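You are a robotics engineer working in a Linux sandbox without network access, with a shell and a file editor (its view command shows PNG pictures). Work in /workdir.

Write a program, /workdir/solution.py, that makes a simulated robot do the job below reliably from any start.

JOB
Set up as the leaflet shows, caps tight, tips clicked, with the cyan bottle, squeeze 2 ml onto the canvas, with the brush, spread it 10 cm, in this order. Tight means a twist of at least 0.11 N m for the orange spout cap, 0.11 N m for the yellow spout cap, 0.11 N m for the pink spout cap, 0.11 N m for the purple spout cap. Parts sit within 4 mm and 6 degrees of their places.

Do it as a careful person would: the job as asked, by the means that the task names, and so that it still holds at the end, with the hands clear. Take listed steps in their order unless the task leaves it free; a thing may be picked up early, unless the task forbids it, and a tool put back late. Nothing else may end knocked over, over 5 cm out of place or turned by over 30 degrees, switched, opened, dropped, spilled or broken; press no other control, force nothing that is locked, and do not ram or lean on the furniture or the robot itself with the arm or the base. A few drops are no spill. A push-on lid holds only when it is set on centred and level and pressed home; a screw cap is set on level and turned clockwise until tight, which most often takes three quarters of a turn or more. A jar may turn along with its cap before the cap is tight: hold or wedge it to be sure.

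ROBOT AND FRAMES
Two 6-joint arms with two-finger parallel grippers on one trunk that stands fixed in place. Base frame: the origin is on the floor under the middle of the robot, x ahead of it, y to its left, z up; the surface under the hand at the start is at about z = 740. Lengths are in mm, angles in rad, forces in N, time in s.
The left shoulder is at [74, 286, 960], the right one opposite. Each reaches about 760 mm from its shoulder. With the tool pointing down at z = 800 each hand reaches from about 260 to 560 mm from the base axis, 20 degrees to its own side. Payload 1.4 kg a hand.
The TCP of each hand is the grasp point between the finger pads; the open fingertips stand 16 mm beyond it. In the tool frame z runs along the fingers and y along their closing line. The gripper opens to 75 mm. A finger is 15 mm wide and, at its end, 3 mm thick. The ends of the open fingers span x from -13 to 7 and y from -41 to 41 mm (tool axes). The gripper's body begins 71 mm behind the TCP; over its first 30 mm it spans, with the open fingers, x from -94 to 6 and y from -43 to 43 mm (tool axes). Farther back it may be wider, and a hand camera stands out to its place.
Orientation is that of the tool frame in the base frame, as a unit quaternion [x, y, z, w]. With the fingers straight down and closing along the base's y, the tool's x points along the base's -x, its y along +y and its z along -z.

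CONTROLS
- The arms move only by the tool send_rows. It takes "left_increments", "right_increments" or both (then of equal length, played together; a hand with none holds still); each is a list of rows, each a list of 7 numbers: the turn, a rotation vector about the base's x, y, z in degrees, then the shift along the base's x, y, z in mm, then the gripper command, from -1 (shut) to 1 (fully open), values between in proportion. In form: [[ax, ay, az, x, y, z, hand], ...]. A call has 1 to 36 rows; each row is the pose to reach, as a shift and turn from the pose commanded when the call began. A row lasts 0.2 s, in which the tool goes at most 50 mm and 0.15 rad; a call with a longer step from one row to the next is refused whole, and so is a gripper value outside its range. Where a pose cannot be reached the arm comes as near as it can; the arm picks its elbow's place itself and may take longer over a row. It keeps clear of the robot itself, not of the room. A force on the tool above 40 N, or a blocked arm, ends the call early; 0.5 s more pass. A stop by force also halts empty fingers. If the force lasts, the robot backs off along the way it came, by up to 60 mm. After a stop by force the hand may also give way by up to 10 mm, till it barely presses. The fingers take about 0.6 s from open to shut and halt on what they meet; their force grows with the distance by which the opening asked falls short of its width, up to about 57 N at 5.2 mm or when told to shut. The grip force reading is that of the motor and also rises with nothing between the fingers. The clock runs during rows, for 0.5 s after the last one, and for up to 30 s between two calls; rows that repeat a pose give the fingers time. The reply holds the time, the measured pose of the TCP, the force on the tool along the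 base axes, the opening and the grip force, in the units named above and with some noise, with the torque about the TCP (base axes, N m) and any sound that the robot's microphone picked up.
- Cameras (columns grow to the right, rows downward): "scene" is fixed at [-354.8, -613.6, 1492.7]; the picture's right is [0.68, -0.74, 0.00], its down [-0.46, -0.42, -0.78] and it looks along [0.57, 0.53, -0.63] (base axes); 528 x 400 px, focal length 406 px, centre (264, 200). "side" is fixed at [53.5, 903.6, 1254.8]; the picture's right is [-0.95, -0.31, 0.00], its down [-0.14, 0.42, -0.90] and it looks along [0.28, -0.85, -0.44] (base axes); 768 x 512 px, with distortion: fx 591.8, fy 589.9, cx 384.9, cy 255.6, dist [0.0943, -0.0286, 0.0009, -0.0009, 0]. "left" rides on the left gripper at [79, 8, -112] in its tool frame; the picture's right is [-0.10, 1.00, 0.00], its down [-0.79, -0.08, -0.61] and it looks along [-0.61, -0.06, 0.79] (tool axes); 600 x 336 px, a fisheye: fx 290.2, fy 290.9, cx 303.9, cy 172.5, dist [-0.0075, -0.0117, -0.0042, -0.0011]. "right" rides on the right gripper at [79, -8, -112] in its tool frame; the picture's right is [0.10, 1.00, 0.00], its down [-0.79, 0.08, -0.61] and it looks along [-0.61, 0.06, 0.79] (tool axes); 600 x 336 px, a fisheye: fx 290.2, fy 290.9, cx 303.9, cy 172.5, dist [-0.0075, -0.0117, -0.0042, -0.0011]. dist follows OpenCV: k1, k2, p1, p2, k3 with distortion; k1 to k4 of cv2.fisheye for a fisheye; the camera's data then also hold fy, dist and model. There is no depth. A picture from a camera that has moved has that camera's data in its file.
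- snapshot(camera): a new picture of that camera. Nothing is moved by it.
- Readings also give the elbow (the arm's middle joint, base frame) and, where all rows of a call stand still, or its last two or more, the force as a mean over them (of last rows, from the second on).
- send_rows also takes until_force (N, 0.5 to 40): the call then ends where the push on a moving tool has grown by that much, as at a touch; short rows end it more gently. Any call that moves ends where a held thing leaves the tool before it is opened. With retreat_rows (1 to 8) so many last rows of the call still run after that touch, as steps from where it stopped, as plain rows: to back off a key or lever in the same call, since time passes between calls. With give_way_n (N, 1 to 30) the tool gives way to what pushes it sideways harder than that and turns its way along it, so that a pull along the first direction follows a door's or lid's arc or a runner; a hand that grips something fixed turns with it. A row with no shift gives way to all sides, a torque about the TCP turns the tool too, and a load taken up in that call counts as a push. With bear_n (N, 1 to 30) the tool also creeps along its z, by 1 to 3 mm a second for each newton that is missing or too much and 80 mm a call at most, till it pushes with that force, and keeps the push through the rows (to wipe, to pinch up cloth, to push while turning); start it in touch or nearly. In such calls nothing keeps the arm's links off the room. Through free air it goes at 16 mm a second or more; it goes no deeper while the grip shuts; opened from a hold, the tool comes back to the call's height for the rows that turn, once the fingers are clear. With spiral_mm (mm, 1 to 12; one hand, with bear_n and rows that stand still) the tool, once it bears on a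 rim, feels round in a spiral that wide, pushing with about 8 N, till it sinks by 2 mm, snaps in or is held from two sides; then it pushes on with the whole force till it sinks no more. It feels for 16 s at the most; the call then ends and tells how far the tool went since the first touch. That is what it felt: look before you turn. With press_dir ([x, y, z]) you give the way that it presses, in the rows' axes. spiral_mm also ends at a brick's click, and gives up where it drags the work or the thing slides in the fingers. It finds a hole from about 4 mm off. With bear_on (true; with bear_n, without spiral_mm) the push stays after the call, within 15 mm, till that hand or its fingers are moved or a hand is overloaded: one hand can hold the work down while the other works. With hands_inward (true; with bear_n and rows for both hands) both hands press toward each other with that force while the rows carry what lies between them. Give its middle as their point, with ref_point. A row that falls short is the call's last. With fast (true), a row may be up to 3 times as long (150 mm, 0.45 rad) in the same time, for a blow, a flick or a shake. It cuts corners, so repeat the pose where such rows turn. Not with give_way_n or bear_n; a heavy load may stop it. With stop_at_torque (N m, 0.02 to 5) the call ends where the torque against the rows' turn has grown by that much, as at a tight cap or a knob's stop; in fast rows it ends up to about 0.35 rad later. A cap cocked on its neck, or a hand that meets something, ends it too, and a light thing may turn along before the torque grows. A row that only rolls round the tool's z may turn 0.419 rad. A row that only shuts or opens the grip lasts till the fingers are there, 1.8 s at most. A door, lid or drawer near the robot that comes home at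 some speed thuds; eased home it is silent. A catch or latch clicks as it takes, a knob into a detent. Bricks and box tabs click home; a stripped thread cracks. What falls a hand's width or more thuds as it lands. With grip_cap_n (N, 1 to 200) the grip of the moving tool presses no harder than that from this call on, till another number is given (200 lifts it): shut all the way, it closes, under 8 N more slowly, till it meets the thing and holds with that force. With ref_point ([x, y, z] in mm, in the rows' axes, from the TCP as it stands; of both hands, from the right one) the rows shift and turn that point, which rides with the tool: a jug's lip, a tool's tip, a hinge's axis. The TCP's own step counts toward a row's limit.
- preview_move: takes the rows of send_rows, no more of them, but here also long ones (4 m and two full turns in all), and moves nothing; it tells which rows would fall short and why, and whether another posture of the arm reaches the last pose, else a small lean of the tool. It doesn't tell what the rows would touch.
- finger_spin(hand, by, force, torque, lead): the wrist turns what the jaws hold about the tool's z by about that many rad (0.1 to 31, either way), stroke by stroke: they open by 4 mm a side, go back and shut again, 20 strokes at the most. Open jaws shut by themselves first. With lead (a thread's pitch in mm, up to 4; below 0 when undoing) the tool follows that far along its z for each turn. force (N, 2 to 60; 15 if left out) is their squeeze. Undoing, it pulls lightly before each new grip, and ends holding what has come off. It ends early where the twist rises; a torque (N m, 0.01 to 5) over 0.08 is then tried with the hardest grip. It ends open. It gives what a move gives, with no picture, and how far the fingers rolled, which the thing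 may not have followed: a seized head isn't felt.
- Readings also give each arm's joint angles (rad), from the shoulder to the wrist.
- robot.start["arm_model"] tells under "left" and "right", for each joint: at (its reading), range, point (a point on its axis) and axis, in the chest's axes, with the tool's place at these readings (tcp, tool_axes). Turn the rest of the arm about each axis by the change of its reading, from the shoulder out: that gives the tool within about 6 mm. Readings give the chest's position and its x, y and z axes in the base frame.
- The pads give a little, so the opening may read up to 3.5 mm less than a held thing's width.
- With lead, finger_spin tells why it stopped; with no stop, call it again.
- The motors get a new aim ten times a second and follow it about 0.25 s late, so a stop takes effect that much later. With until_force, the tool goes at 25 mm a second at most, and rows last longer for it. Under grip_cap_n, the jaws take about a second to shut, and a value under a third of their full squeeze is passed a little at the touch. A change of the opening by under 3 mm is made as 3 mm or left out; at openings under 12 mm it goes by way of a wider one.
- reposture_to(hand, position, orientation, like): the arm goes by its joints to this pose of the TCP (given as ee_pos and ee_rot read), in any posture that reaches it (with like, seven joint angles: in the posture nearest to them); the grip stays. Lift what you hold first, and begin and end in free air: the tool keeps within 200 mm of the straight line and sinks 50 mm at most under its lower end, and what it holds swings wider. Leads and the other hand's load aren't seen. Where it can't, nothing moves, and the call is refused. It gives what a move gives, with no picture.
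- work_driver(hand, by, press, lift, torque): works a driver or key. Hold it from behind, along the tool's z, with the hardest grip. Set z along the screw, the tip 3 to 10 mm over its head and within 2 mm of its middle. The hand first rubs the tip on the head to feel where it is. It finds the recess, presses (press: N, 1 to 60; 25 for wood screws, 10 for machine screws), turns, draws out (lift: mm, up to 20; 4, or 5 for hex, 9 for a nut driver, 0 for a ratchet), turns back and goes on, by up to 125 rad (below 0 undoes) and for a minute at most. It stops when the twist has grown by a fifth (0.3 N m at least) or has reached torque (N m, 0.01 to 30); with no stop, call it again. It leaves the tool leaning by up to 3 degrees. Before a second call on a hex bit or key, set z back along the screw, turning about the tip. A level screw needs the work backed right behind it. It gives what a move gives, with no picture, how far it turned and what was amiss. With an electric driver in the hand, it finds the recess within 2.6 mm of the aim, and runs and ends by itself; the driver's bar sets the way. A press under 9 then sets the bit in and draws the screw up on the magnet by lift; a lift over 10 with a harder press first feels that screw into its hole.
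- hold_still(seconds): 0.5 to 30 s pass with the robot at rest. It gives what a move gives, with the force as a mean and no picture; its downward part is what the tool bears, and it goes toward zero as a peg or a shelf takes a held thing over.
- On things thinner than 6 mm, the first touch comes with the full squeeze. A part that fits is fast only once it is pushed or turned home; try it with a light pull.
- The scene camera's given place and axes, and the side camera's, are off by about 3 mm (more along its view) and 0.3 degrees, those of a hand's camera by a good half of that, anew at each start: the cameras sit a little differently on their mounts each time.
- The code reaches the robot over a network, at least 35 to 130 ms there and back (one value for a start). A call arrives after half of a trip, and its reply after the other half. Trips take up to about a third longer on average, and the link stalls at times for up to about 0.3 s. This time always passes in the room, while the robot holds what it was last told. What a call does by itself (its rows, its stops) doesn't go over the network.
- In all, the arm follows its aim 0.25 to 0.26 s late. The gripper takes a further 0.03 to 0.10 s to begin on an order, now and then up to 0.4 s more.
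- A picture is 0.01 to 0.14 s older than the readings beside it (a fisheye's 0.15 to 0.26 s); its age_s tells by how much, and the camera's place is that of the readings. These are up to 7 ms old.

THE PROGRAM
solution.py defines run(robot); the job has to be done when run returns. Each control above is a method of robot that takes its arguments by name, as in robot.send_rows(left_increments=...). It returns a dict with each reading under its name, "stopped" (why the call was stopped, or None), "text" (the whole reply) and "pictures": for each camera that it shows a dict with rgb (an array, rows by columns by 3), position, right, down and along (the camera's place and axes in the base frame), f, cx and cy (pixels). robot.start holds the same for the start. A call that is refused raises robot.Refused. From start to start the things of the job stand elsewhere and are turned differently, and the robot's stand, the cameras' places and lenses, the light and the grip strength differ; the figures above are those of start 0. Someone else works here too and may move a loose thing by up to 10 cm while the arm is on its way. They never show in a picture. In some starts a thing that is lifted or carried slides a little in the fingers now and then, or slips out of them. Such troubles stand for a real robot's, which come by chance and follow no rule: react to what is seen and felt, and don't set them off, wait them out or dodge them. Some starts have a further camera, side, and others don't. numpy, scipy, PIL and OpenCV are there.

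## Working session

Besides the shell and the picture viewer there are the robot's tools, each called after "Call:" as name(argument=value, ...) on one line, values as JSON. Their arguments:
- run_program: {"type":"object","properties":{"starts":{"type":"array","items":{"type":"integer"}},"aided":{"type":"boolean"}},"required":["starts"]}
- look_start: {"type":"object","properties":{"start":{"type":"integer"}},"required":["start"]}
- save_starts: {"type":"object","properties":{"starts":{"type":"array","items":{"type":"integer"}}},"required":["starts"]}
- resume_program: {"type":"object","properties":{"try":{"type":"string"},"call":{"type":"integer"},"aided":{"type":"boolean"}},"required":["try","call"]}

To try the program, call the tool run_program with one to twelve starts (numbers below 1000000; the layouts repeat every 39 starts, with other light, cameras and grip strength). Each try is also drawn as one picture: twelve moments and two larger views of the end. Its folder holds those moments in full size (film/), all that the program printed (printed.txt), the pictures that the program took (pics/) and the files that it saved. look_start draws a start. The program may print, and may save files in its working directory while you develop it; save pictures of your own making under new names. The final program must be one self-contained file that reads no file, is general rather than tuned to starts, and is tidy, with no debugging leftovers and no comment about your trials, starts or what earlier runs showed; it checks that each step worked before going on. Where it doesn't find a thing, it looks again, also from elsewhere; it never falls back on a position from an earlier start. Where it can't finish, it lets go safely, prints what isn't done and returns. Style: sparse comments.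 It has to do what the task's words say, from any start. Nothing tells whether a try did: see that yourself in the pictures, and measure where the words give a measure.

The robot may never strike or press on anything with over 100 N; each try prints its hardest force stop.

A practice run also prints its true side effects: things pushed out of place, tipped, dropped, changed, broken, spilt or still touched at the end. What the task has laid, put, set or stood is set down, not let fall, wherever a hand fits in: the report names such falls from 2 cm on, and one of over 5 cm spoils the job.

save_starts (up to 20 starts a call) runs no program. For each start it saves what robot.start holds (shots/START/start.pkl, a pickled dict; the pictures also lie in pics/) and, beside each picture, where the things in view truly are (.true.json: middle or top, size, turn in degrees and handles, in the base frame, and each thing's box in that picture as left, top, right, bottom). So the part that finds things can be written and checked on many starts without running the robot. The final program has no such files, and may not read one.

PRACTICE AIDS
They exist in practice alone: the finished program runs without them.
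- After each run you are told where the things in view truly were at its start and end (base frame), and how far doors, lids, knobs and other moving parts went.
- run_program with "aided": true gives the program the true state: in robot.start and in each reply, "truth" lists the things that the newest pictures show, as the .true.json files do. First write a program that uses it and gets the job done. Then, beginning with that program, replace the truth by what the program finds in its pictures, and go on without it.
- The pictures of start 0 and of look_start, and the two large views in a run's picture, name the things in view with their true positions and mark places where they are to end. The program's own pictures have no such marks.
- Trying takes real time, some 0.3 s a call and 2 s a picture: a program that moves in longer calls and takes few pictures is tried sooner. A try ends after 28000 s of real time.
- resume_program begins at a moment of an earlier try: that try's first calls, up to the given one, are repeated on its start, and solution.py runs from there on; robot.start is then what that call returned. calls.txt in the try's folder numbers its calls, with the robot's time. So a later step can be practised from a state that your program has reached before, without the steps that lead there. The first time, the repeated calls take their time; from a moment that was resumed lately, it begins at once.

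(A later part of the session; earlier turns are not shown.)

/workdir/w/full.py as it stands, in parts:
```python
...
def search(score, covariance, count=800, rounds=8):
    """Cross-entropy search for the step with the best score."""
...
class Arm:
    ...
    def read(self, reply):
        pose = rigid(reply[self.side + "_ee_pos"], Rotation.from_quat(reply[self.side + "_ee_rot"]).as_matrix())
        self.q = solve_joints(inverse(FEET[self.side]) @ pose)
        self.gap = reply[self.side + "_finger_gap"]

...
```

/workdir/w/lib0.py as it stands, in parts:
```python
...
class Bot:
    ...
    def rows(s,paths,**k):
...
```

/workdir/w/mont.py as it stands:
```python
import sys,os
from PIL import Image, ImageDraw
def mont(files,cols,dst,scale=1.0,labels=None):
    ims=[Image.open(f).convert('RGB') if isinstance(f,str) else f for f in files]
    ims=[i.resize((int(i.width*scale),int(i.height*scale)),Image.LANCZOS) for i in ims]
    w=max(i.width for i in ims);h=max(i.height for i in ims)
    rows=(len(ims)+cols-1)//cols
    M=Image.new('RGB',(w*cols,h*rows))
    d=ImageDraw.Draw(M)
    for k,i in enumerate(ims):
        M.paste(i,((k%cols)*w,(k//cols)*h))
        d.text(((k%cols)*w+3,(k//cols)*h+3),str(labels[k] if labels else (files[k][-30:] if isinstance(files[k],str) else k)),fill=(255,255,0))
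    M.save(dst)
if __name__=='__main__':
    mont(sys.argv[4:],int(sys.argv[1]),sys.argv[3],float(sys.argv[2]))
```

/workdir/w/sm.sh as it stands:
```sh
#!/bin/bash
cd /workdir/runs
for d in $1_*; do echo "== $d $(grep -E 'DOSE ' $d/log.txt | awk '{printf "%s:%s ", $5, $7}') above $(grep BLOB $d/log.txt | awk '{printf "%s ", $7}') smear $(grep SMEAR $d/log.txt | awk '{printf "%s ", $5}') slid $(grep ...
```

Call:
run_program(starts=[50,39,40,41,42,44,45,49,52,53])

```text
start 50: the program ran to its end; ended at 1720 s after 708 calls; force stops 0; side effects: none; picture: runs/035_start50/film.png
truly, at the start (base frame, mm): stool riser middle [337.0, 549.0, 770.0], turned 134.0 degrees; stool riser middle [384.0, 443.0, 770.0], turned 138.0 degrees; stool riser middle [273.0, 440.0, 770.0], turned -74.0 degrees; stool riser middle [383.0, 324.0, 770.0], turned 86.0 degrees; canvas middle [510.0, 385.0, 799.0], turned -90.0 degrees; short orange bottle middle [265.0, -364.0, 795.0], turned 161.0 degrees; short yellow bottle middle [434.0, -235.0, 795.0], turned 21.0 degrees; short pink bottle middle [314.0, -255.0, 795.0], turned 125.0 degrees; short purple bottle middle [633.0, -291.0, 795.0], turned -129.0 degrees; small drip cup middle [465.0, -375.0, 770.0], turned -90.0 degrees; orange spout cap middle [590.0, -396.0, 760.0], turned 169.0 degrees; orange spout tip middle [397.0, -437.0, 749.0], turned 97.0 degrees; yellow spout cap middle [403.0, -311.0, 760.0], turned 34.0 degrees; yellow spout tip middle [404.0, -174.0, 749.0], turned -111.0 degrees; pink spout cap middle [482.0, -506.0, 760.0], turned -42.0 degrees; purple spout cap middle [536.0, -250.0, 760.0], turned -154.0 degrees
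truly, at the end (base frame, mm): stool riser middle [471.0, -56.0, 784.0], turned 89.0 degrees; stool riser middle [387.0, -56.0, 784.0], turned 90.0 degrees; stool riser middle [386.0, 155.0, 784.0], turned -90.0 degrees; stool riser middle [471.0, 155.0, 784.0], turned 90.0 degrees; canvas middle [427.0, 50.0, 823.0], turned -89.0 degrees; short orange bottle middle [558.0, 185.0, 809.0], turned 84.0 degrees; short yellow bottle middle [559.0, 118.0, 809.0], turned -40.0 degrees; short pink bottle middle [558.0, 51.0, 809.0], turned 36.0 degrees; short purple bottle middle [559.0, -17.0, 809.0], turned 142.0 degrees; small drip cup middle [558.0, -85.0, 784.0], turned -10.0 degrees; orange spout cap middle [558.0, 185.0, 871.0], turned 150.0 degrees; orange spout tip middle [558.0, 185.0, 891.0], turned -155.0 degrees; yellow spout cap middle [559.0, 118.0, 871.0], turned -16.0 degrees; yellow spout tip middle [559.0, 118.0, 891.0], turned -82.0 degrees; pink spout cap middle [558.0, 51.0, 871.0], turned -114.0 degrees; pink spout tip middle [558.0, 51.0, 891.0], turned 0.0 degrees
volume 2.08 reach 114

start 39: the program ran to its end; ended at 1466 s after 614 calls; force stops 0; side effects: none; picture: runs/035_start39/film.png
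truly, at the start (base frame, mm): stool riser middle [231.0, 431.0, 770.0], turned -58.0 degrees; stool riser middle [282.0, 268.0, 770.0], turned -108.0 degrees; stool riser middle [311.0, 349.0, 770.0], turned 72.0 degrees; stool riser middle [321.0, 455.0, 770.0], turned 154.0 degrees; canvas middle [460.0, 335.0, 799.0], turned -90.0 degrees; short orange bottle middle [313.0, -545.0, 795.0], turned -40.0 degrees; short yellow bottle middle [398.0, -519.0, 795.0], turned -51.0 degrees; short pink bottle middle [431.0, -245.0, 795.0], turned 34.0 degrees; short purple bottle middle [326.0, -455.0, 795.0], turned -96.0 degrees; small drip cup middle [424.0, -338.0, 770.0], turned 16.0 degrees; orange spout cap middle [219.0, -121.0, 760.0], turned 81.0 degrees; orange spout tip middle [492.0, -219.0, 749.0], turned 100.0 degrees; yellow spout cap middle [542.0, -370.0, 760.0], turned 168.0 degrees; yellow spout tip middle [536.0, -257.0, 749.0], turned 67.0 degrees; pink spout cap middle [241.0, -281.0, 760.0], turned 160.0 degrees; pink spout tip middle [220.0, -212.0, 749.0], turned -64.0 degrees
truly, at the end (base frame, mm): stool riser middle [336.0, 104.0, 784.0], turned -90.0 degrees; stool riser middle [421.0, -104.0, 784.0], turned -180.0 degrees; stool riser middle [421.0, 106.0, 784.0], turned 90.0 degrees; stool riser middle [336.0, -104.0, 784.0], turned -1.0 degrees; canvas middle [381.0, 0.0, 823.0], turned -89.0 degrees; short orange bottle middle [509.0, 136.0, 809.0], turned -171.0 degrees; short yellow bottle middle [508.0, 67.0, 809.0], turned -113.0 degrees; short pink bottle middle [508.0, -1.0, 809.0], turned -52.0 degrees; short purple bottle middle [509.0, -68.0, 809.0], turned -123.0 degrees; small drip cup middle [507.0, -137.0, 784.0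], turned 86.0 degrees; orange spout cap middle [509.0, 136.0, 871.0], turned 131.0 degrees; orange spout tip middle [509.0, 136.0, 891.0], turned 139.0 degrees; yellow spout cap middle [508.0, 67.0, 871.0], turned 73.0 degrees; yellow spout tip middle [508.0, 67.0, 891.0], turned 117.0 degrees; pink spout cap middle [508.0, -1.0, 871.0], turned 101.0 degrees; pink spout tip middle [508.0, -1.0, 891.0], turned 16.0 degrees
volume 2.25 reach 113

start 40: the program ran to its end; ended at 1585 s after 637 calls; force stops 0; side effects: none; picture: runs/035_start40/film.png
truly, at the start (base frame, mm): stool riser middle [427.0, 491.0, 770.0], turned -129.0 degrees; stool riser middle [424.0, 570.0, 770.0], turned 57.0 degrees; stool riser middle [367.0, 272.0, 770.0], turned 168.0 degrees; stool riser middle [440.0, 320.0, 770.0], turned 60.0 degrees; canvas middle [560.0, 385.0, 799.0], turned -90.0 degrees; short orange bottle middle [548.0, -437.0, 795.0], turned -68.0 degrees; short yellow bottle middle [400.0, -487.0, 795.0], turned -136.0 degrees; short pink bottle middle [364.0, -237.0, 795.0], turned -160.0 degrees; short purple bottle middle [344.0, -370.0, 795.0], turned -87.0 degrees; small drip cup middle [323.0, -457.0, 770.0], turned 76.0 degrees; orange spout cap middle [346.0, -111.0, 760.0], turned -173.0 degrees; orange spout tip middle [419.0, -281.0, 749.0], turned 124.0 degrees; yellow spout cap middle [399.0, -161.0, 760.0], turned 172.0 degrees; yellow spout tip middle [659.0, -169.0, 749.0], turned 133.0 degrees; pink spout cap middle [503.0, -207.0, 760.0], turned 29.0 degrees; pink spout tip middle [625.0, -245.0, 749.0], turned -27.0 degrees
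truly, at the end (base frame, mm): stool riser middle [521.0, -54.0, 784.0], turned 180.0 degrees; stool riser middle [437.0, -55.0, 784.0], turned 0.0 degrees; stool riser middle [521.0, 155.0, 784.0], turned 180.0 degrees; stool riser middle [437.0, 154.0, 784.0], turned 90.0 degrees; canvas middle [479.0, 50.0, 823.0], turned -90.0 degrees; short orange bottle middle [609.0, 187.0, 809.0], turned -145.0 degrees; short yellow bottle middle [609.0, 118.0, 809.0], turned 153.0 degrees; short pink bottle middle [609.0, 50.0, 809.0], turned 104.0 degrees; short purple bottle middle [609.0, -18.0, 809.0], turned 115.0 degrees; small drip cup middle [609.0, -86.0, 784.0], turned 166.0 degrees; orange spout cap middle [609.0, 187.0, 871.0], turned 69.0 degrees; orange spout tip middle [609.0, 187.0, 891.0], turned 174.0 degrees; yellow spout cap middle [609.0, 118.0, 871.0], turned 70.0 degrees; yellow spout tip middle [609.0, 118.0, 891.0], turned 165.0 degrees; pink spout cap middle [609.0, 50.0, 871.0], turned -96.0 degrees; pink spout tip middle [609.0, 50.0, 891.0], turned 13.0 degrees
volume 2.33 reach 112

start 41: the program ran to its end; ended at 1920 s after 771 calls; force stops 0; side effects: none; picture: runs/035_start41/film.png
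truly, at the start (base frame, mm): stool riser middle [383.0, 445.0, 770.0], turned 1.0 degrees; stool riser middle [398.0, 336.0, 770.0], turned 157.0 degrees; stool riser middle [374.0, 550.0, 770.0], turned 41.0 degrees; stool riser middle [491.0, 447.0, 770.0], turned 158.0 degrees; canvas middle [610.0, 435.0, 799.0], turned -90.0 degrees; short orange bottle middle [589.0, -232.0, 795.0], turned -17.0 degrees; short yellow bottle middle [686.0, -338.0, 795.0], turned 10.0 degrees; short pink bottle middle [392.0, -367.0, 795.0], turned 79.0 degrees; short purple bottle middle [343.0, -288.0, 795.0], turned 52.0 degrees; small drip cup middle [756.0, -166.0, 770.0], turned -3.0 degrees; orange spout cap middle [558.0, -390.0, 760.0], turned -116.0 degrees; orange spout tip middle [417.0, -88.0, 749.0], turned -79.0 degrees; yellow spout cap middle [479.0, -453.0, 760.0], turned 70.0 degrees; yellow spout tip middle [498.0, -272.0, 749.0], turned 165.0 degrees; pink spout cap middle [609.0, -152.0, 760.0], turned 121.0 degrees; pink spout tip middle [358.0, -103.0, 749.0], turned 170.0 degrees
truly, at the end (base frame, mm): stool riser middle [570.0, 204.0, 784.0], turned 0.0 degrees; stool riser middle [487.0, -4.0, 784.0], turned 180.0 degrees; stool riser middle [571.0, -6.0, 784.0], turned -1.0 degrees; stool riser middle [487.0, 204.0, 784.0], turned 180.0 degrees; canvas middle [530.0, 100.0, 823.0], turned -90.0 degrees; short orange bottle middle [659.0, 237.0, 809.0], turned -88.0 degrees; short yellow bottle middle [659.0, 167.0, 809.0], turned -58.0 degrees; short pink bottle middle [658.0, 100.0, 809.0], turned 9.0 degrees; short purple bottle middle [659.0, 32.0, 809.0], turned -45.0 degrees; small drip cup middle [657.0, -36.0, 784.0], turned 47.0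 degrees; orange spout cap middle [659.0, 237.0, 871.0], turned -163.0 degrees; orange spout tip middle [659.0, 237.0, 891.0], turned -69.0 degrees; yellow spout cap middle [659.0, 167.0, 871.0], turned 20.0 degrees; yellow spout tip middle [659.0, 167.0, 891.0], turned -124.0 degrees; pink spout cap middle [658.0, 100.0, 871.0], turned -48.0 degrees; pink spout tip middle [658.0, 100.0, 891.0], turned -150.0 degrees
volume 2.56 reach 115

start 42: the program ran to its end; ended at 1581 s after 642 calls; force stops 1, the hardest at 40 N; side effects: none; picture: runs/035_start42/film.png
truly, at the start (base frame, mm): stool riser middle [510.0, 563.0, 770.0], turned -86.0 degrees; stool riser middle [425.0, 348.0, 770.0], turned -174.0 degrees; stool riser middle [340.0, 416.0, 770.0], turned 134.0 degrees; stool riser middle [341.0, 239.0, 770.0], turned 38.0 degrees; canvas middle [560.0, 385.0, 799.0], turned -90.0 degrees; short orange bottle middle [382.0, -184.0, 795.0], turned 40.0 degrees; short yellow bottle middle [442.0, -255.0, 795.0], turned -96.0 degrees; short pink bottle middle [442.0, -469.0, 795.0], turned -1.0 degrees; short purple bottle middle [368.0, -313.0, 795.0], turned 124.0 degrees; small drip cup middle [520.0, -390.0, 770.0], turned 28.0 degrees; orange spout cap middle [656.0, -289.0, 760.0], turned 148.0 degrees; orange spout tip middle [534.0, -226.0, 749.0], turned -61.0 degrees; yellow spout cap middle [369.0, -474.0, 760.0], turned 24.0 degrees; yellow spout tip middle [584.0, -339.0, 749.0], turned -135.0 degrees; pink spout cap middle [740.0, -107.0, 760.0], turned -134.0 degrees; pink spout tip middle [546.0, -193.0, 749.0], turned -105.0 degrees
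truly, at the end (base frame, mm): stool riser middle [437.0, 155.0, 784.0], turned -90.0 degrees; stool riser middle [521.0, 154.0, 784.0], turned 180.0 degrees; stool riser middle [436.0, -56.0, 784.0], turned 90.0 degrees; stool riser middle [521.0, -56.0, 784.0], turned 0.0 degrees; canvas middle [478.0, 49.0, 823.0], turned -88.0 degrees; short orange bottle middle [607.0, 186.0, 809.0], turned -61.0 degrees; short yellow bottle middle [608.0, 117.0, 809.0], turned -171.0 degrees; short pink bottle middle [607.0, 50.0, 809.0], turned -9.0 degrees; short purple bottle middle [608.0, -19.0, 809.0], turned -133.0 degrees; small drip cup middle [609.0, -85.0, 784.0], turned 38.0 degrees; orange spout cap middle [607.0, 186.0, 871.0], turned 107.0 degrees; orange spout tip middle [607.0, 186.0, 891.0], turned -10.0 degrees; yellow spout cap middle [608.0, 117.0, 871.0], turned 28.0 degrees; yellow spout tip middle [608.0, 117.0, 891.0], turned -55.0 degrees; pink spout cap middle [607.0, 50.0, 871.0], turned -177.0 degrees; pink spout tip middle [607.0, 50.0, 891.0], turned -86.0 degrees
volume 2.24 reach 114

start 44: the program ran to its end; ended at 1662 s after 655 calls; force stops 0; side effects: none; picture: runs/035_start44/film.png
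truly, at the start (base frame, mm): stool riser middle [476.0, 309.0, 770.0], turned 33.0 degrees; stool riser middle [392.0, 319.0, 770.0], turned -122.0 degrees; stool riser middle [454.0, 513.0, 770.0], turned 76.0 degrees; stool riser middle [380.0, 208.0, 770.0], turned 132.0 degrees; canvas middle [610.0, 385.0, 799.0], turned -90.0 degrees; short orange bottle middle [481.0, -351.0, 795.0], turned -93.0 degrees; short yellow bottle middle [570.0, -443.0, 795.0], turned -49.0 degrees; short pink bottle middle [424.0, -277.0, 795.0], turned -119.0 degrees; short purple bottle middle [440.0, -451.0, 795.0], turned 4.0 degrees; small drip cup middle [677.0, -185.0, 770.0], turned 124.0 degrees; orange spout cap middle [436.0, -164.0, 760.0], turned 10.0 degrees; orange spout tip middle [655.0, -391.0, 749.0], turned -26.0 degrees; yellow spout cap middle [354.0, -252.0, 760.0], turned -28.0 degrees; yellow spout tip middle [575.0, -155.0, 749.0], turned 88.0 degrees; pink spout cap middle [622.0, -260.0, 760.0], turned -40.0 degrees; pink spout tip middle [357.0, -160.0, 749.0], turned -14.0 degrees
truly, at the end (base frame, mm): stool riser middle [487.0, -55.0, 784.0], turned 0.0 degrees; stool riser middle [571.0, 155.0, 784.0], turned -90.0 degrees; stool riser middle [487.0, 156.0, 784.0], turned 90.0 degrees; stool riser middle [571.0, -55.0, 784.0], turned 90.0 degrees; canvas middle [529.0, 50.0, 823.0], turned -90.0 degrees; short orange bottle middle [658.0, 187.0, 809.0], turned -158.0 degrees; short yellow bottle middle [657.0, 118.0, 809.0], turned 168.0 degrees; short pink bottle middle [658.0, 49.0, 809.0], turned 90.0 degrees; short purple bottle middle [659.0, -18.0, 809.0], turned -100.0 degrees; small drip cup middle [658.0, -86.0, 784.0], turned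 134.0 degrees; orange spout cap middle [658.0, 187.0, 871.0], turned -61.0 degrees; orange spout tip middle [658.0, 187.0, 891.0], turned 23.0 degrees; yellow spout cap middle [657.0, 118.0, 871.0], turned 165.0 degrees; yellow spout tip middle [657.0, 118.0, 891.0], turned 118.0 degrees; pink spout cap middle [658.0, 49.0, 871.0], turned -172.0 degrees; pink spout tip middle [658.0, 49.0, 891.0], turned 26.0 degrees
volume 2.59 reach 117

start 45: the program ran to its end; ended at 1517 s after 630 calls; force stops 0; side effects: none; picture: runs/035_start45/film.png
truly, at the start (base frame, mm): stool riser middle [383.0, 389.0, 770.0], turned 70.0 degrees; stool riser middle [359.0, 271.0, 770.0], turned -171.0 degrees; stool riser middle [308.0, 363.0, 770.0], turned -88.0 degrees; stool riser middle [276.0, 242.0, 770.0], turned 153.0 degrees; canvas middle [510.0, 335.0, 799.0], turned -90.0 degrees; short orange bottle middle [383.0, -299.0, 795.0], turned -6.0 degrees; short yellow bottle middle [454.0, -339.0, 795.0], turned 79.0 degrees; short pink bottle middle [448.0, -467.0, 795.0], turned 32.0 degrees; short purple bottle middle [632.0, -247.0, 795.0], turned -133.0 degrees; small drip cup middle [530.0, -308.0, 770.0], turned -3.0 degrees; orange spout cap middle [398.0, -238.0, 760.0], turned 104.0 degrees; orange spout tip middle [258.0, -476.0, 749.0], turned 10.0 degrees; yellow spout cap middle [638.0, -393.0, 760.0], turned -91.0 degrees; yellow spout tip middle [303.0, -479.0, 749.0], turned 98.0 degrees; pink spout cap middle [227.0, -349.0, 760.0], turned -116.0 degrees; pink spout tip middle [478.0, -235.0, 749.0], turned 96.0 degrees
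truly, at the end (base frame, mm): stool riser middle [387.0, -106.0, 784.0], turned 0.0 degrees; stool riser middle [471.0, 104.0, 784.0], turned 180.0 degrees; stool riser middle [386.0, 106.0, 784.0], turned -90.0 degrees; stool riser middle [471.0, -104.0, 784.0], turned 90.0 degrees; canvas middle [430.0, 1.0, 823.0], turned -89.0 degrees; short orange bottle middle [558.0, 136.0, 809.0], turned -163.0 degrees; short yellow bottle middle [559.0, 69.0, 809.0], turned -86.0 degrees; short pink bottle middle [557.0, 0.0, 809.0], turned -94.0 degrees; short purple bottle middle [557.0, -68.0, 809.0], turned 143.0 degrees; small drip cup middle [557.0, -136.0, 784.0], turned 46.0 degrees; orange spout cap middle [558.0, 136.0, 871.0], turned -55.0 degrees; orange spout tip middle [558.0, 136.0, 891.0], turned 24.0 degrees; yellow spout cap middle [559.0, 69.0, 871.0], turned 123.0 degrees; yellow spout tip middle [559.0, 69.0, 891.0], turned -152.0 degrees; pink spout cap middle [557.0, 0.0, 871.0], turned 177.0 degrees; pink spout tip middle [557.0, 0.0, 891.0], turned 126.0 degrees
volume 2.12 reach 118

start 49: the program ran to its end; ended at 1630 s after 657 calls; force stops 0; side effects: none; picture: runs/035_start49/film.png
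truly, at the start (base frame, mm): stool riser middle [384.0, 458.0, 770.0], turned 80.0 degrees; stool riser middle [475.0, 287.0, 770.0], turned 104.0 degrees; stool riser middle [462.0, 372.0, 770.0], turned 98.0 degrees; stool riser middle [383.0, 251.0, 770.0], turned 22.0 degrees; canvas middle [610.0, 335.0, 799.0], turned -90.0 degrees; short orange bottle middle [456.0, -276.0, 795.0], turned 3.0 degrees; short yellow bottle middle [454.0, -355.0, 795.0], turned 172.0 degrees; short pink bottle middle [606.0, -238.0, 795.0], turned 167.0 degrees; short purple bottle middle [465.0, -480.0, 795.0], turned -63.0 degrees; small drip cup middle [643.0, -458.0, 770.0], turned 90.0 degrees; orange spout cap middle [543.0, -232.0, 760.0], turned 95.0 degrees; orange spout tip middle [512.0, -335.0, 749.0], turned 22.0 degrees; yellow spout cap middle [362.0, -233.0, 760.0], turned -55.0 degrees; pink spout cap middle [404.0, -144.0, 760.0], turned -169.0 degrees; pink spout tip middle [406.0, -64.0, 749.0], turned 149.0 degrees; purple spout cap middle [542.0, -523.0, 760.0], turned 127.0 degrees
truly, at the end (base frame, mm): stool riser middle [487.0, 104.0, 784.0], turned 90.0 degrees; stool riser middle [488.0, -106.0, 784.0], turned 90.0 degrees; stool riser middle [571.0, 105.0, 784.0], turned 90.0 degrees; stool riser middle [572.0, -106.0, 784.0], turned 0.0 degrees; canvas middle [531.0, -1.0, 823.0], turned -90.0 degrees; short orange bottle middle [657.0, 136.0, 809.0], turned -131.0 degrees; short yellow bottle middle [658.0, 68.0, 809.0], turned 38.0 degrees; short pink bottle middle [658.0, 0.0, 809.0], turned 51.0 degrees; short purple bottle middle [660.0, -68.0, 809.0], turned -175.0 degrees; small drip cup middle [660.0, -135.0, 784.0], turned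 122.0 degrees; orange spout cap middle [657.0, 136.0, 871.0], turned -23.0 degrees; orange spout tip middle [657.0, 136.0, 891.0], turned 83.0 degrees; yellow spout cap middle [658.0, 68.0, 871.0], turned -169.0 degrees; yellow spout tip middle [658.0, 68.0, 891.0], turned 150.0 degrees; pink spout cap middle [658.0, 0.0, 871.0], turned 86.0 degrees; pink spout tip middle [658.0, 0.0, 891.0], turned 171.0 degrees
volume 2.68 reach 114

start 52: the program ran to its end; ended at 1415 s after 564 calls; force stops 0; side effects: none; picture: runs/035_start52/film.png
truly, at the start (base frame, mm): stool riser middle [302.0, 311.0, 770.0], turned 124.0 degrees; stool riser middle [407.0, 270.0, 770.0], turned -93.0 degrees; stool riser middle [335.0, 395.0, 770.0], turned 115.0 degrees; stool riser middle [330.0, 216.0, 770.0], turned -82.0 degrees; canvas middle [510.0, 335.0, 799.0], turned -90.0 degrees; short orange bottle middle [324.0, -399.0, 795.0], turned 18.0 degrees; short yellow bottle middle [481.0, -394.0, 795.0], turned 91.0 degrees; short pink bottle middle [679.0, -204.0, 795.0], turned 170.0 degrees; short purple bottle middle [331.0, -247.0, 795.0], turned -89.0 degrees; small drip cup middle [528.0, -243.0, 770.0], turned -176.0 degrees; orange spout cap middle [259.0, -231.0, 760.0], turned 91.0 degrees; orange spout tip middle [392.0, -439.0, 749.0], turned 27.0 degrees; yellow spout cap middle [327.0, -319.0, 760.0], turned -79.0 degrees; yellow spout tip middle [402.0, -388.0, 749.0], turned -49.0 degrees; pink spout cap middle [628.0, -484.0, 760.0], turned 137.0 degrees; pink spout tip middle [631.0, -423.0, 749.0], turned 23.0 degrees
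truly, at the end (base frame, mm): stool riser middle [386.0, 104.0, 784.0], turned 90.0 degrees; stool riser middle [387.0, -106.0, 784.0], turned -90.0 degrees; stool riser middle [470.0, 104.0, 784.0], turned 90.0 degrees; stool riser middle [471.0, -104.0, 784.0], turned -180.0 degrees; canvas middle [426.0, -1.0, 823.0], turned -88.0 degrees; short orange bottle middle [558.0, 136.0, 809.0], turned -45.0 degrees; short yellow bottle middle [557.0, 68.0, 809.0], turned 5.0 degrees; short pink bottle middle [559.0, 0.0, 809.0], turned -7.0 degrees; short purple bottle middle [559.0, -67.0, 809.0], turned 84.0 degrees; small drip cup middle [559.0, -136.0, 784.0], turned -126.0 degrees; orange spout cap middle [558.0, 136.0, 871.0], turned -8.0 degrees; orange spout tip middle [558.0, 136.0, 891.0], turned 107.0 degrees; yellow spout cap middle [557.0, 68.0, 871.0], turned -112.0 degrees; yellow spout tip middle [557.0, 68.0, 891.0], turned 11.0 degrees; pink spout cap middle [559.0, 0.0, 871.0], turned -2.0 degrees; pink spout tip middle [559.0, 0.0, 891.0], turned 63.0 degrees
volume 2.48 reach 112

start 53: the program ran to its end; ended at 1583 s after 634 calls; force stops 0; side effects: none; picture: runs/035_start53/film.png
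truly, at the start (base frame, mm): stool riser middle [408.0, 423.0, 770.0], turned -80.0 degrees; stool riser middle [360.0, 317.0, 770.0], turned 128.0 degrees; stool riser middle [331.0, 195.0, 770.0], turned 3.0 degrees; stool riser middle [445.0, 292.0, 770.0], turned 169.0 degrees; canvas middle [560.0, 385.0, 799.0], turned -90.0 degrees; short orange bottle middle [539.0, -467.0, 795.0], turned -3.0 degrees; short yellow bottle middle [340.0, -162.0, 795.0], turned 73.0 degrees; short pink bottle middle [328.0, -413.0, 795.0], turned -176.0 degrees; short purple bottle middle [496.0, -369.0, 795.0], turned 167.0 degrees; small drip cup middle [656.0, -214.0, 770.0], turned 12.0 degrees; orange spout cap middle [597.0, -350.0, 760.0], turned 91.0 degrees; orange spout tip middle [559.0, -227.0, 749.0], turned 22.0 degrees; yellow spout cap middle [359.0, -480.0, 760.0], turned -155.0 degrees; yellow spout tip middle [369.0, -68.0, 749.0], turned 157.0 degrees; pink spout cap middle [465.0, -240.0, 760.0], turned 88.0 degrees; pink spout tip middle [364.0, 119.0, 749.0], turned -164.0 degrees
truly, at the end (base frame, mm): stool riser middle [521.0, 155.0, 784.0], turned -90.0 degrees; stool riser middle [437.0, 156.0, 784.0], turned 90.0 degrees; stool riser middle [521.0, -55.0, 784.0], turned -90.0 degrees; stool riser middle [437.0, -56.0, 784.0], turned -180.0 degrees; canvas middle [477.0, 51.0, 823.0], turned -89.0 degrees; short orange bottle middle [608.0, 185.0, 809.0], turned 38.0 degrees; short yellow bottle middle [609.0, 118.0, 809.0], turned -39.0 degrees; short pink bottle middle [607.0, 51.0, 809.0], turned 127.0 degrees; short purple bottle middle [609.0, -18.0, 809.0], turned 9.0 degrees; small drip cup middle [608.0, -86.0, 784.0], turned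 40.0 degrees; orange spout cap middle [608.0, 185.0, 872.0], turned -103.0 degrees; orange spout tip middle [608.0, 185.0, 892.0], turned 90.0 degrees; yellow spout cap middle [609.0, 118.0, 871.0], turned 158.0 degrees; yellow spout tip middle [609.0, 118.0, 891.0], turned 154.0 degrees; pink spout cap middle [607.0, 51.0, 871.0], turned -29.0 degrees; pink spout tip middle [607.0, 51.0, 891.0], turned -167.0 degrees
volume 2.21 reach 113
```

```bash
cd /workdir/w; ./sm.sh 035; cd ../runs; F=""; for d in 035_*; do F="$F $(ls $d/v/p*.png | tail -1)"; done; python /workdir/w/mont.py 3 0.8 /workdir/w/a.png $F; awk '/STEP orange cap/,/STEP yellow cap/' 035_start53/log.txt | grep -E "sweep|cap height|give|PLACED|TEXT|cap_n|entered" | sed -E 's/lag \[[^]]*\]//' | cut -c1-170
```

```text
== 035_start39 12.00:0.98 11.27:2.25  above 2.54  smear 113.21  slid 0
== 035_start40 12.00:1.03 11.09:2.33  above 2.53  smear 111.96  slid 0
== 035_start41 12.00:1.14 10.74:1.14 11.77:2.56  above 2.80  smear 114.74  slid 0
[78 t193 c52] TROUBLE Failed the riser has been moved
== 035_start42 12.00:0.86 11.64:2.24  above 2.43  smear 113.64  slid 1
== 035_start44 12.00:1.22 10.51:1.22 11.45:2.59  above 3.02  smear 116.87  slid 0
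== 035_start45 12.00:0.85 11.69:2.12  above 2.62  smear 118.04  slid 0
[440 t1122 c91] TROUBLE Failed the orange tip has been moved
== 035_start49 12.00:1.38 10.50:2.68  above 3.08  smear 113.77  slid 0
== 035_start50 12.00:0.90 11.51:2.08  above 2.34  smear 113.72  slid 0
[187 t427 c65] TROUBLE Failed the fingers missed the yellow bottle
== 035_start52 12.00:1.38 10.50:1.38 11.25:2.48  above 2.38  smear 111.87  slid 0
== 035_start53 12.00:1.02 11.14:1.02 12.31:2.21  above 2.30  smear 112.87  slid 1
[229 t506 c75]   sent r  miss [ 0.1 -0.1 -1. ] gap 30.80 gf 26.00 F [0.43, -0.2, 0.02] T [-0.02, -0.01, -0.02] {'grip_cap_n': 30.0} 
[245 t546 c75]   sent l  miss [-0.2  0.2  0. ] gap 31.20 gf 27.30 F [-0.49, 0.86, 0.24] T [0.0, 0.05, 0.02] {'grip_cap_n': 30.0} 
[254 t565 c77] entered 0 [-0.43 -0.23 -0.45]
[259 t569 c77] PLACED orange cap 0.97 109.00 [ 0.31  0.02 -0.66] 1.37 
[259 t569 c77] sweep left 42.00 200.00 300.00
[264 t582 c77] cap height 102.72
[265 t590 c77]   sent l  miss [ 0.4 -1.6 -0.4] gap 44.80 gf 0.00 F [3.4, -0.4, 0.6] T [-0.03, 0.06, -0.04] {'grip_cap_n': 200} 
[266 t599 c77]   sent l  miss [-3.1 -0.1 -7.4] gap 44.60 gf 0.00 F [9.8, -3.7, 1.0] T [-0.03, 0.1, -0.05] {'grip_cap_n': 200} 
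[267 t607 c77]   sent l  miss [-1.6 -1.3 -5.2] gap 45.40 gf 0.00 F [3.2, -1.4, 1.0] T [-0.02, 0.1, -0.03] {'grip_cap_n': 200} 
[268 t615 c77]   sent l  miss [-3.  -1.5 -6.5] gap 44.60 gf 0.10 F [-3.1, 1.3, 0.6] T [-0.02, 0.03, -0.06] {'grip_cap_n': 200} 
[269 t624 c77]   sent l  miss [-0.  -1.3 -3.1] gap 44.80 gf 0.10 F [0.0, 1.3, 0.0] T [-0.08, 0.01, -0.13] {'grip_cap_n': 200} 
[270 t624 c78] cap height 96.68
[271 t629 c78]   sent l  miss [-0.5 -1.6 -3.8] gap 44.60 gf 0.10 F [6.5, -1.4, 1.1] T [0.04, 0.11, -0.04] {'grip_cap_n': 200} 
[272 t630 c78] give 7.20
[273 t636 c78]   sent l  miss [-1.1 -2.7 -2.4] gap 44.80 gf 0.10 F [2.5, -1.4, 0.3] T [0.0, 0.06, -0.1] {'grip_cap_n': 200} 
[274 t642 c78]   sent l  miss [-0.6 -0.3 -3.6] gap 44.40 gf 0.10 F [-0.7, 0.5, 0.3] T [0.0, -0.02, -0.01] {'grip_cap_n': 200} 
[275 t649 c78]   sent l  miss [-0.9 -0.7 -2.6] gap 44.80 gf 0.10 F [-8.9, 3.8, -0.4] T [-0.03, -0.04, -0.08] {'grip_cap_n': 200} 
[276 t649 c78] cap height 97.60
```

View /workdir/w/a.png

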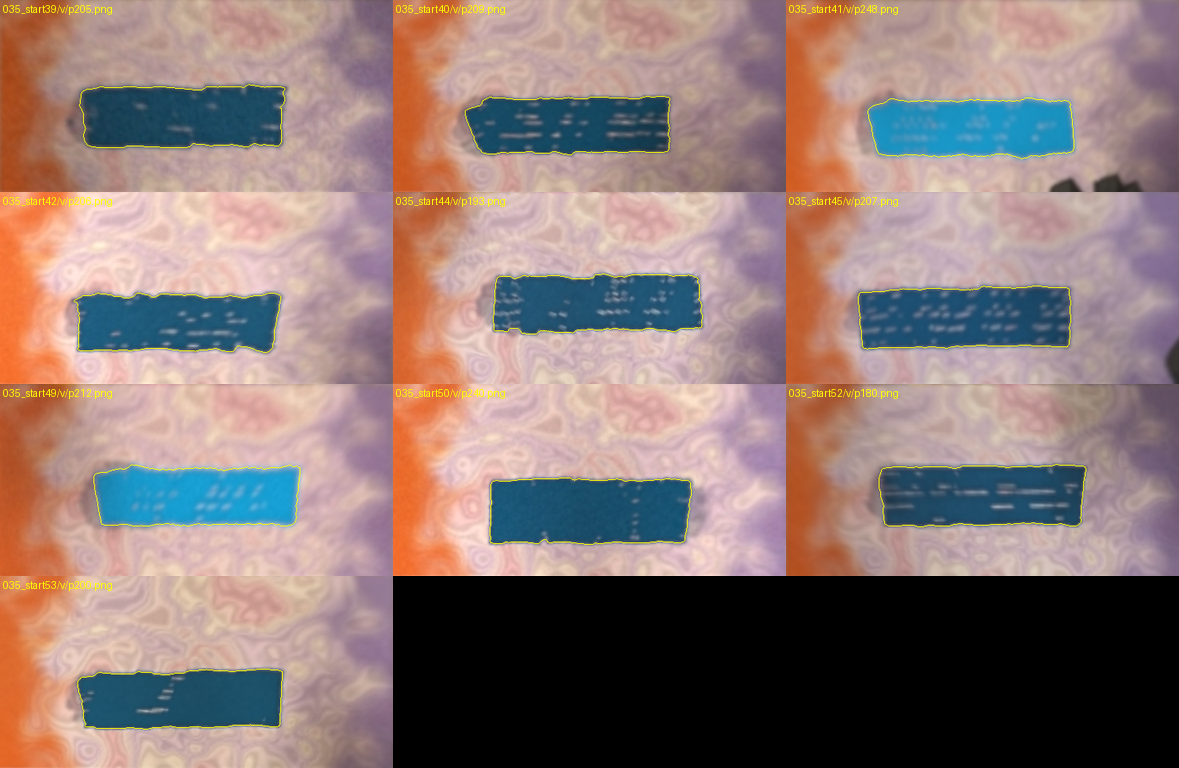

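```bash
cd /workdir/runs; grep -l "TRUTH.*spout cap" */log.txt | tail -4; f=$(grep -l "TRUTH.*spout cap" */log.txt | tail -1); grep -E "TRUTH|cap height|give" $f | grep -v tip | cut -c1-110 | head -36; grep -B6 -A4 -E "sent.*(force|stopped|blocked)" 035_start42/log.txt | grep -vE "gauge|tray|viewp" | sed -E 's/lag \[[^]]*\]//' | cut -c1-230 | head -20
```

```text
029_start25/log.txt
029_start26/log.txt
029_start28/log.txt
029_start3/log.txt
[297 t648 c95] cap height 102.70
[303 t689 c95] cap height 98.53
[307 t712 c95]    TRUTH short orange bottle [608.0, 185.0, 809.0] 68.00 0
[307 t712 c95]    TRUTH orange spout cap [608.0, 185.0, 871.0] -91.00 0
[308 t713 c95] give 7.05
[310 t720 c95]    TRUTH short orange bottle [609.0, 186.0, 809.0] 51.00 0
[310 t720 c95]    TRUTH orange spout cap [609.0, 186.0, 871.0] -134.00 0
[312 t726 c95]    TRUTH short orange bottle [609.0, 186.0, 809.0] 13.00 0
[312 t726 c95]    TRUTH orange spout cap [609.0, 186.0, 871.0] -177.00 0
[314 t732 c95]    TRUTH short orange bottle [609.0, 186.0, 809.0] -29.00 0
[314 t732 c95]    TRUTH orange spout cap [609.0, 186.0, 871.0] 139.00 0
[315 t732 c95] cap height 96.69
[356 t821 c101] cap height 102.80
[364 t869 c101] cap height 98.86
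[369 t896 c101]    TRUTH short yellow bottle [609.0, 118.0, 809.0] -94.00 0
[369 t896 c101]    TRUTH yellow spout cap [609.0, 118.0, 871.0] 105.00 0
[370 t897 c101] give 7.35
[372 t903 c102]    TRUTH short yellow bottle [608.0, 119.0, 809.0] -124.00 0
[372 t903 c102]    TRUTH yellow spout cap [608.0, 119.0, 871.0] 62.00 0
[374 t909 c102]    TRUTH short yellow bottle [609.0, 118.0, 809.0] -168.00 0
[374 t909 c102]    TRUTH yellow spout cap [609.0, 118.0, 871.0] 19.00 0
[376 t916 c102]    TRUTH short yellow bottle [609.0, 118.0, 809.0] 149.00 0
[376 t916 c102]    TRUTH yellow spout cap [609.0, 118.0, 871.0] -25.00 0
[377 t916 c102] cap height 96.74
[406 t974 c106] cap height 102.27
[414 t1022 c106] cap height 98.33
[418 t1043 c106]    TRUTH short pink bottle [607.0, 50.0, 809.0] 31.00 0
[418 t1043 c106]    TRUTH pink spout cap [607.0, 50.0, 872.0] -89.00 0
[419 t1045 c106] give 8.24
[421 t1051 c106]    TRUTH short pink bottle [608.0, 50.0, 809.0] 27.00 0
[421 t1051 c106]    TRUTH pink spout cap [608.0, 50.0, 871.0] -133.00 0
[423 t1057 c106]    TRUTH short pink bottle [608.0, 49.0, 809.0] -4.00 0
[423 t1057 c106]    TRUTH pink spout cap [608.0, 49.0, 871.0] -177.00 0
[425 t1064 c106]    TRUTH short pink bottle [608.0, 51.0, 809.0] -47.00 0
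[425 t1064 c106]    TRUTH pink spout cap [608.0, 51.0, 871.0] 140.00 0
[426 t1064 c107] cap height 96.52
[330 t824 c79] refit pink cap 1.00 105.00 [-0.46  0.16 -0.03 -0.   -0.01  0.  ] [0.88 0.75]
[331 t827 c79]   sent r  miss [-1.  -1.6 -5.5] gap 45.50 gf 0.10 F [8.3, 2.7, -1.9] T [-0.03, 0.08, -0.03]  
[331 t827 c79] settle [-0.95 -1.64 -5.52 -1.78  8.06 -1.92]
[332 t829 c79]   sent r  miss [0.5 0.2 3.9] gap 45.50 gf 0.10 F [3.4, 0.9, -0.3] T [-0.03, 0.01, 0.01]  
[332 t829 c79] at grasp [0.48 0.25 3.95]  [ 740.26 -113.2   739.97]
[333 t832 c79]   sent r  miss [-0.9 -0.3  3.7] gap 45.50 gf 0.00 F [3.3, 0.6, -0.7] T [-0.02, -0.02, 0.02]  stopped in row 11 (right hand): the force on the tool passed its limit at 40 N (the readings are from after the stop); the
[333 t832 c79]   TEXT ['stops so far: 1, the hardest at 40 N', 'stopped in row 11 (right hand): the force on the tool passed its limit at 40 N (the readings are from after the stop); the commanded pose is now the measured one']
[334 t835 c79]   sent r  miss [-0.1 -0.1  0.4] gap 49.60 gf 0.00 F [2.2, 0.4, -1.2] T [0.03, 0.02, -0.01]  
[334 t835 c79]   TEXT ['stops so far: 1, the hardest at 40 N']
[334 t835 c79] at grasp [-0.93 -0.34  4.07]  [ 740.26 -113.2   739.97]
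```

```bash
cd /workdir/w; cat > t93.py <<'EOF'
import glob,re,numpy as np
H=[];rows=[]
for f in sorted(glob.glob('/workdir/runs/02[4-9]*/log.txt')+glob.glob('/workdir/runs/03*/log.txt')):
    txt=open(f).read()
    for blk in re.split(r'(?=\] sweep )',txt)[1:]:
        blk=blk.split('] STEP')[0]
        sw=blk.split('\n')[0].split()[2:]
        pre,_,post=blk.partition('] give')
        h=[float(x) for x in re.findall(r'cap height ([\d.]+)',pre)]; hf=re.findall(r'cap height ([\d.]+)',post)
        if not hf: continue
        soft=sum(np.clip(x-97.3+.7,.3,4)*120 for x in h)
        b=[float(x) for x in re.findall(r'TRUTH short \w+ bottle \[.*?\] (-?[\d.]+)',blk)]; c=[float(x) for x in re.findall(r'TRUTH \w+ spout cap \[.*?\] (-?[\d.]+)',blk)]
        H.append((f.split('/')[-2],h,float(hf[0]),soft,sw))
        if len(b)==4==len(c):
            rel=-((np.diff(c)-np.diff(b)+180)%360-180); cc=-((np.diff(c)+180)%360-180)
            rows.append((soft,*rel,*cc))
R=np.array(rows); R=R[np.argsort(R[:,0])]
np.set_printoptions(suppress=True,linewidth=200)
print(len(R)); print(' | '.join('%d: %d %d %d'%tuple(r[:4]) for r in R))
h2=np.array([x[1][1] for x in H if len(x[1])>1]); h1=np.array([x[1][0] for x in H]); hf=np.array([x[2] for x in H])
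for a in h1,h2,hf: print(len(a),np.percentile(a,[0,2,10,50,90,98,100]).round(1))
for x in H:
    if x[3]<660 or len(x[1])!=2 or x[2]>97.6: print(x)
EOF
python t93.py
```

```text
59
649: 40 35 9 | 667: 42 13 4 | 670: 41 15 0 | 670: 42 24 1 | 676: 39 14 0 | 686: 37 3 1 | 687: 40 13 0 | 689: 32 8 -1 | 691: 39 4 1 | 697: 32 3 3 | 703: 23 0 2 | 711: 11 1 3 | 711: 26 5 2 | 711: 24 0 4 | 712: 15 4 1 | 719: 12 0 1 | 721: 13 4 -1 | 721: 15 3 5 | 726: 14 1 3 | 730: 29 0 0 | 733: 12 0 2 | 736: 21 0 0 | 739: 12 0 0 | 741: 11 5 1 | 744: 8 2 0 | 744: 10 4 0 | 745: 10 2 0 | 745: 8 7 1 | 745: 13 5 0 | 748: 14 0 0 | 748: 9 0 1 | 749: 19 -1 0 | 751: 13 -1 1 | 751: 19 0 0 | 752: 11 7 1 | 752: 11 6 0 | 753: 11 0 0 | 757: 12 6 -1 | 757: 10 4 2 | 760: 15 -1 1 | 760: 10 5 0 | 762: 12 1 0 | 762: 10 3 1 | 762: 11 3 1 | 763: 8 5 0 | 765: 10 0 0 | 765: 8 2 0 | 766: 9 1 3 | 766: 11 1 1 | 770: 10 2 1 | 777: 14 1 0 | 777: 11 1 0 | 779: 10 0 1 | 792: 14 0 1 | 807: 5 4 -1 | 808: 13 0 0 | 813: 40 40 17 | 874: 10 1 1 | 916: 14 0 0
136 [101.5 102.  102.4 102.7 103.  103.3 103.4]
136 [ 96.7  97.7  98.3  98.8  99.1  99.6 100.2]
136 [95.8 95.9 96.3 96.8 97.2 97.5 97.7]
('025_start16', [102.06, 98.06], 96.2, np.float64(655.2000000000006), ['left', '31.00', '240.00', '340.00'])
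('025_start18', [101.66, 97.73], 96.28, np.float64(615.6000000000008), ['right', '24.00', '290.00', '430.00'])
('025_start21', [102.05, 97.71], 96.12, np.float64(613.1999999999996), ['left', '37.00', '250.00', '340.00'])
('025_start22', [102.75, 99.34], 97.72, np.float64(808.8000000000008), ['left', '8.00', '240.00', '460.00'])
('025_start26', [102.19, 98.01], 96.46, np.float64(649.200000000001), ['left', '37.00', '310.00', '410.00'])
('034_start50', [102.52, 97.7], 95.95, np.float64(612.0000000000007), ['right', '42.00', '310.00', '410.00'])
('035_start39', [103.43, 99.47], 97.61, np.float64(824.4000000000002), ['left', '8.00', '130.00', '350.00'])
('035_start42', [102.29, 98.01], 96.52, np.float64(649.200000000001), ['left', '42.00', '250.00', '320.00'])
('035_start53', [102.72, 96.68], 97.6, np.float64(516.0), ['left', '42.00', '200.00', '300.00'])
```

```bash
cd /workdir/w; cat >> t93.py <<'EOF'
print('----')
for f in sorted(glob.glob('/workdir/runs/02[4-9]*/log.txt')):
    for blk in re.split(r'(?=\] PLACED \w+ cap)',open(f).read())[1:]:
        blk=blk.split('] STEP')[0]; pre,_,post=blk.partition('] give')
        h=[float(x) for x in re.findall(r'cap height ([\d.]+)',pre)]; soft=sum(np.clip(x-97.3+.7,.3,4)*120 for x in h)
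        if soft>800 and 'TRUTH' in blk:
            print(f,int(soft)); print('\n'.join(re.sub(r'lag \[[^]]*\]|F \[.*T \[[^]]*\]','',l)[:150] for l in blk.split('\n') if re.search('PLACED|sweep|cap height|TRUTH|TEXT',l) or (812<soft<815 and 'cap_n' in l)))
EOF
python t93.py | sed -n '/----/,$p' | cut -c1-150 | awk '/log.txt/{p=($2==813||$2==874||$2==916)} p'
```

```text
/workdir/runs/025_start16/log.txt 874
] PLACED orange cap 0.99 125.00 [ 0.14  0.06 -0.53] 0.24 | TRUE [557.0, 236.0, 877.0] yaw -115.0 tilt 0
[287 t604 c85] sweep left 16.00 280.00 470.00
[292 t620 c86] cap height 102.95
[299 t657 c86] cap height 99.89
[306 t691 c87]    TRUTH short orange bottle [559.0, 235.0, 809.0] 37.00 0
[306 t691 c87]    TRUTH orange spout cap [559.0, 235.0, 871.0] -139.00 0
[306 t691 c87]    TRUTH orange spout tip [485.0, -141.0, 749.0] 165.00 0
[310 t700 c87]    TRUTH short orange bottle [558.0, 237.0, 809.0] 4.00 0
[310 t700 c87]    TRUTH orange spout cap [558.0, 237.0, 871.0] 178.00 0
[310 t700 c87]    TRUTH orange spout tip [485.0, -141.0, 749.0] 165.00 0
[313 t706 c87]    TRUTH short orange bottle [557.0, 236.0, 809.0] -40.00 0
[313 t706 c87]    TRUTH orange spout cap [557.0, 236.0, 871.0] 133.00 0
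[313 t706 c87]    TRUTH orange spout tip [485.0, -141.0, 749.0] 165.00 0
[316 t712 c87]    TRUTH short orange bottle [557.0, 235.0, 809.0] -83.00 0
[316 t712 c87]    TRUTH orange spout cap [557.0, 235.0, 871.0] 89.00 0
[316 t712 c87]    TRUTH orange spout tip [485.0, -141.0, 749.0] 165.00 0
[317 t712 c87] cap height 97.16
/workdir/runs/029_start14/log.txt 916
] PLACED orange cap 0.99 111.00 [ 0.23  0.02 -0.63] 0.85 | TRUE [608.0, 186.0, 877.0] yaw 179.0 tilt 0
[281 t613 c98] sweep left 42.00 200.00 300.00
[286 t626 c99] cap height 102.71
[292 t667 c99] cap height 100.24
[298 t706 c99]    TRUTH short orange bottle [609.0, 186.0, 809.0] -90.00 0
[298 t706 c99]    TRUTH orange spout cap [609.0, 186.0, 871.0] -14.00 0
[298 t706 c99]    TRUTH orange spout tip [559.0, -227.0, 749.0] 22.00 0
[301 t714 c99]    TRUTH short orange bottle [608.0, 186.0, 809.0] -119.00 0
[301 t714 c99]    TRUTH orange spout cap [608.0, 186.0, 871.0] -57.00 0
[301 t714 c99]    TRUTH orange spout tip [559.0, -227.0, 749.0] 22.00 0
[303 t721 c99]    TRUTH short orange bottle [609.0, 187.0, 809.0] -162.00 0
[303 t721 c99]    TRUTH orange spout cap [609.0, 187.0, 871.0] -100.00 0
[303 t721 c99]    TRUTH orange spout tip [559.0, -227.0, 749.0] 22.00 0
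[305 t727 c99]    TRUTH short orange bottle [609.0, 186.0, 809.0] 155.00 0
[305 t727 c99]    TRUTH orange spout cap [609.0, 186.0, 871.0] -143.00 0
[305 t727 c99]    TRUTH orange spout tip [559.0, -227.0, 749.0] 22.00 0
[306 t727 c100] cap height 96.48
/workdir/runs/029_start14/log.txt 813
] PLACED purple cap 0.96 109.00 [ 0.39  0.16 -0.79] 0.29 | TRUE [607.0, -18.0, 877.0] yaw 88.0 tilt 0
[441 t1119 c115] sweep right 50.00 320.00 420.00
[445 t1128 c115] cap height 102.75
[446 t1133 c115]   sent r  miss [ 10.5 -13.5   4.3] gap 30.70 gf 60.30  {'grip_cap_n': 200} 
[446 t1133 c115]   TEXT ['right hand out of reach, approached as far as the arm can: row 18 (row 18: the arm would meet the other arm; short by 37.0 m
[447 t1134 c115]   sent r  miss [  8.4 -13.7   7.4] gap 30.70 gf 59.60  {'grip_cap_n': 200} 
[447 t1134 c115]   TEXT ['right hand out of reach, approached as far as the arm can: row 5 (row 5: the arm would meet the other arm; short by 6.0 mm a
[448 t1136 c115]   sent r  miss [-12.2 -16.2 -23.3] gap 30.70 gf 60.20  {'grip_cap_n': 200} stopped in row 5 (right hand): the arm was blocked (forear
[448 t1136 c115]   TEXT ["right hand out of reach, approached as far as the arm can: row 4 (row 4: the arm can't take that pose from this posture; sho
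[449 t1137 c115]   TEXT ['right hand out of reach, approached as far as the arm can: row 3 (row 3: the arm would meet the other arm; short by 15.0 mm 
[450 t1139 c115]   TEXT ['right hand out of reach, approached as far as the arm can: row 1 (row 1: the arm would meet the other arm; short by 24.0 mm 
[451 t1141 c115]   TEXT ['stops so far: 1']
[452 t1145 c115]   TEXT ['right hand out of reach, approached as far as the arm can: row 18 (row 18: the arm is stretched; short by 3.0 mm and 0.14 ra
[453 t1148 c115]   TEXT ['stops so far: 2, the hardest at 40 N', 'stopped in row 11 (right hand): the force on the tool passed its limit at 40 N (the 
[454 t1154 c115]   TEXT ['stops so far: 2, the hardest at 40 N']
[455 t1162 c116]   sent r  miss [3.8 0.7 4.3] gap 44.80 gf 0.10  {'grip_cap_n': 200} 
[455 t1162 c116]   TEXT ['stops so far: 2, the hardest at 40 N']
[456 t1170 c116]   sent r  miss [3.3 0.4 3.3] gap 44.80 gf 0.00  {'grip_cap_n': 200} 
[456 t1170 c116]   TEXT ['stops so far: 2, the hardest at 40 N']
[457 t1170 c116] cap height 99.38
[458 t1178 c116]   sent r  miss [ 2.2 -0.7  1.7] gap 44.80 gf 0.00  {'grip_cap_n': 200} 
[458 t1178 c116]   TEXT ['stops so far: 2, the hardest at 40 N']
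[459 t1186 c116]   sent r  miss [1.6 0.9 1.2] gap 44.80 gf 0.00  {'grip_cap_n': 200} 
[459 t1186 c116]   TEXT ['stops so far: 2, the hardest at 40 N']
[460 t1194 c116]   sent r  miss [ 2.8 -0.2  3.9] gap 44.50 gf 0.00  {'grip_cap_n': 200} 
[460 t1194 c116]   TEXT ['stops so far: 2, the hardest at 40 N']
[461 t1202 c116]   sent r  miss [4.6 1.2 6. ] gap 44.80 gf 0.10  {'grip_cap_n': 200} 
[461 t1202 c116]   TEXT ['stops so far: 2, the hardest at 40 N']
[462 t1202 c116]    TRUTH short purple bottle [608.0, -18.0, 809.0] 163.00 0
[462 t1202 c116]    TRUTH purple spout cap [608.0, -18.0, 872.0] 175.00 0
[463 t1204 c116]   TEXT ['stops so far: 2, the hardest at 40 N']
[464 t1210 c116]   sent r  miss [ 0.5 -0.1 -2.3] gap 44.80 gf 0.00  {'grip_cap_n': 200} 
[464 t1210 c116]   TEXT ['stops so far: 2, the hardest at 40 N']
[465 t1210 c116]    TRUTH short purple bottle [609.0, -19.0, 809.0] 160.00 0
[465 t1210 c116]    TRUTH purple spout cap [609.0, -19.0, 872.0] 132.00 0
[466 t1216 c116]   sent r  miss [ 1.9  0.4 -0. ] gap 44.50 gf 0.10  {'grip_cap_n': 200} 
[466 t1216 c116]   TEXT ['stops so far: 2, the hardest at 40 N']
[467 t1216 c116]    TRUTH short purple bottle [608.0, -19.0, 809.0] 156.00 0
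[467 t1216 c116]    TRUTH purple spout cap [608.0, -19.0, 871.0] 88.00 0
[468 t1223 c116]   sent r  miss [ 1.7  1.  -0.6] gap 44.80 gf 0.10  {'grip_cap_n': 200} 
[468 t1223 c116]   TEXT ['stops so far: 2, the hardest at 40 N']
[469 t1223 c116]    TRUTH short purple bottle [609.0, -19.0, 809.0] 130.00 0
[469 t1223 c116]    TRUTH purple spout cap [609.0, -19.0, 871.0] 45.00 0
[470 t1223 c116] cap height 96.77
[471 t1225 c116]   TEXT ['stops so far: 2, the hardest at 40 N']
```

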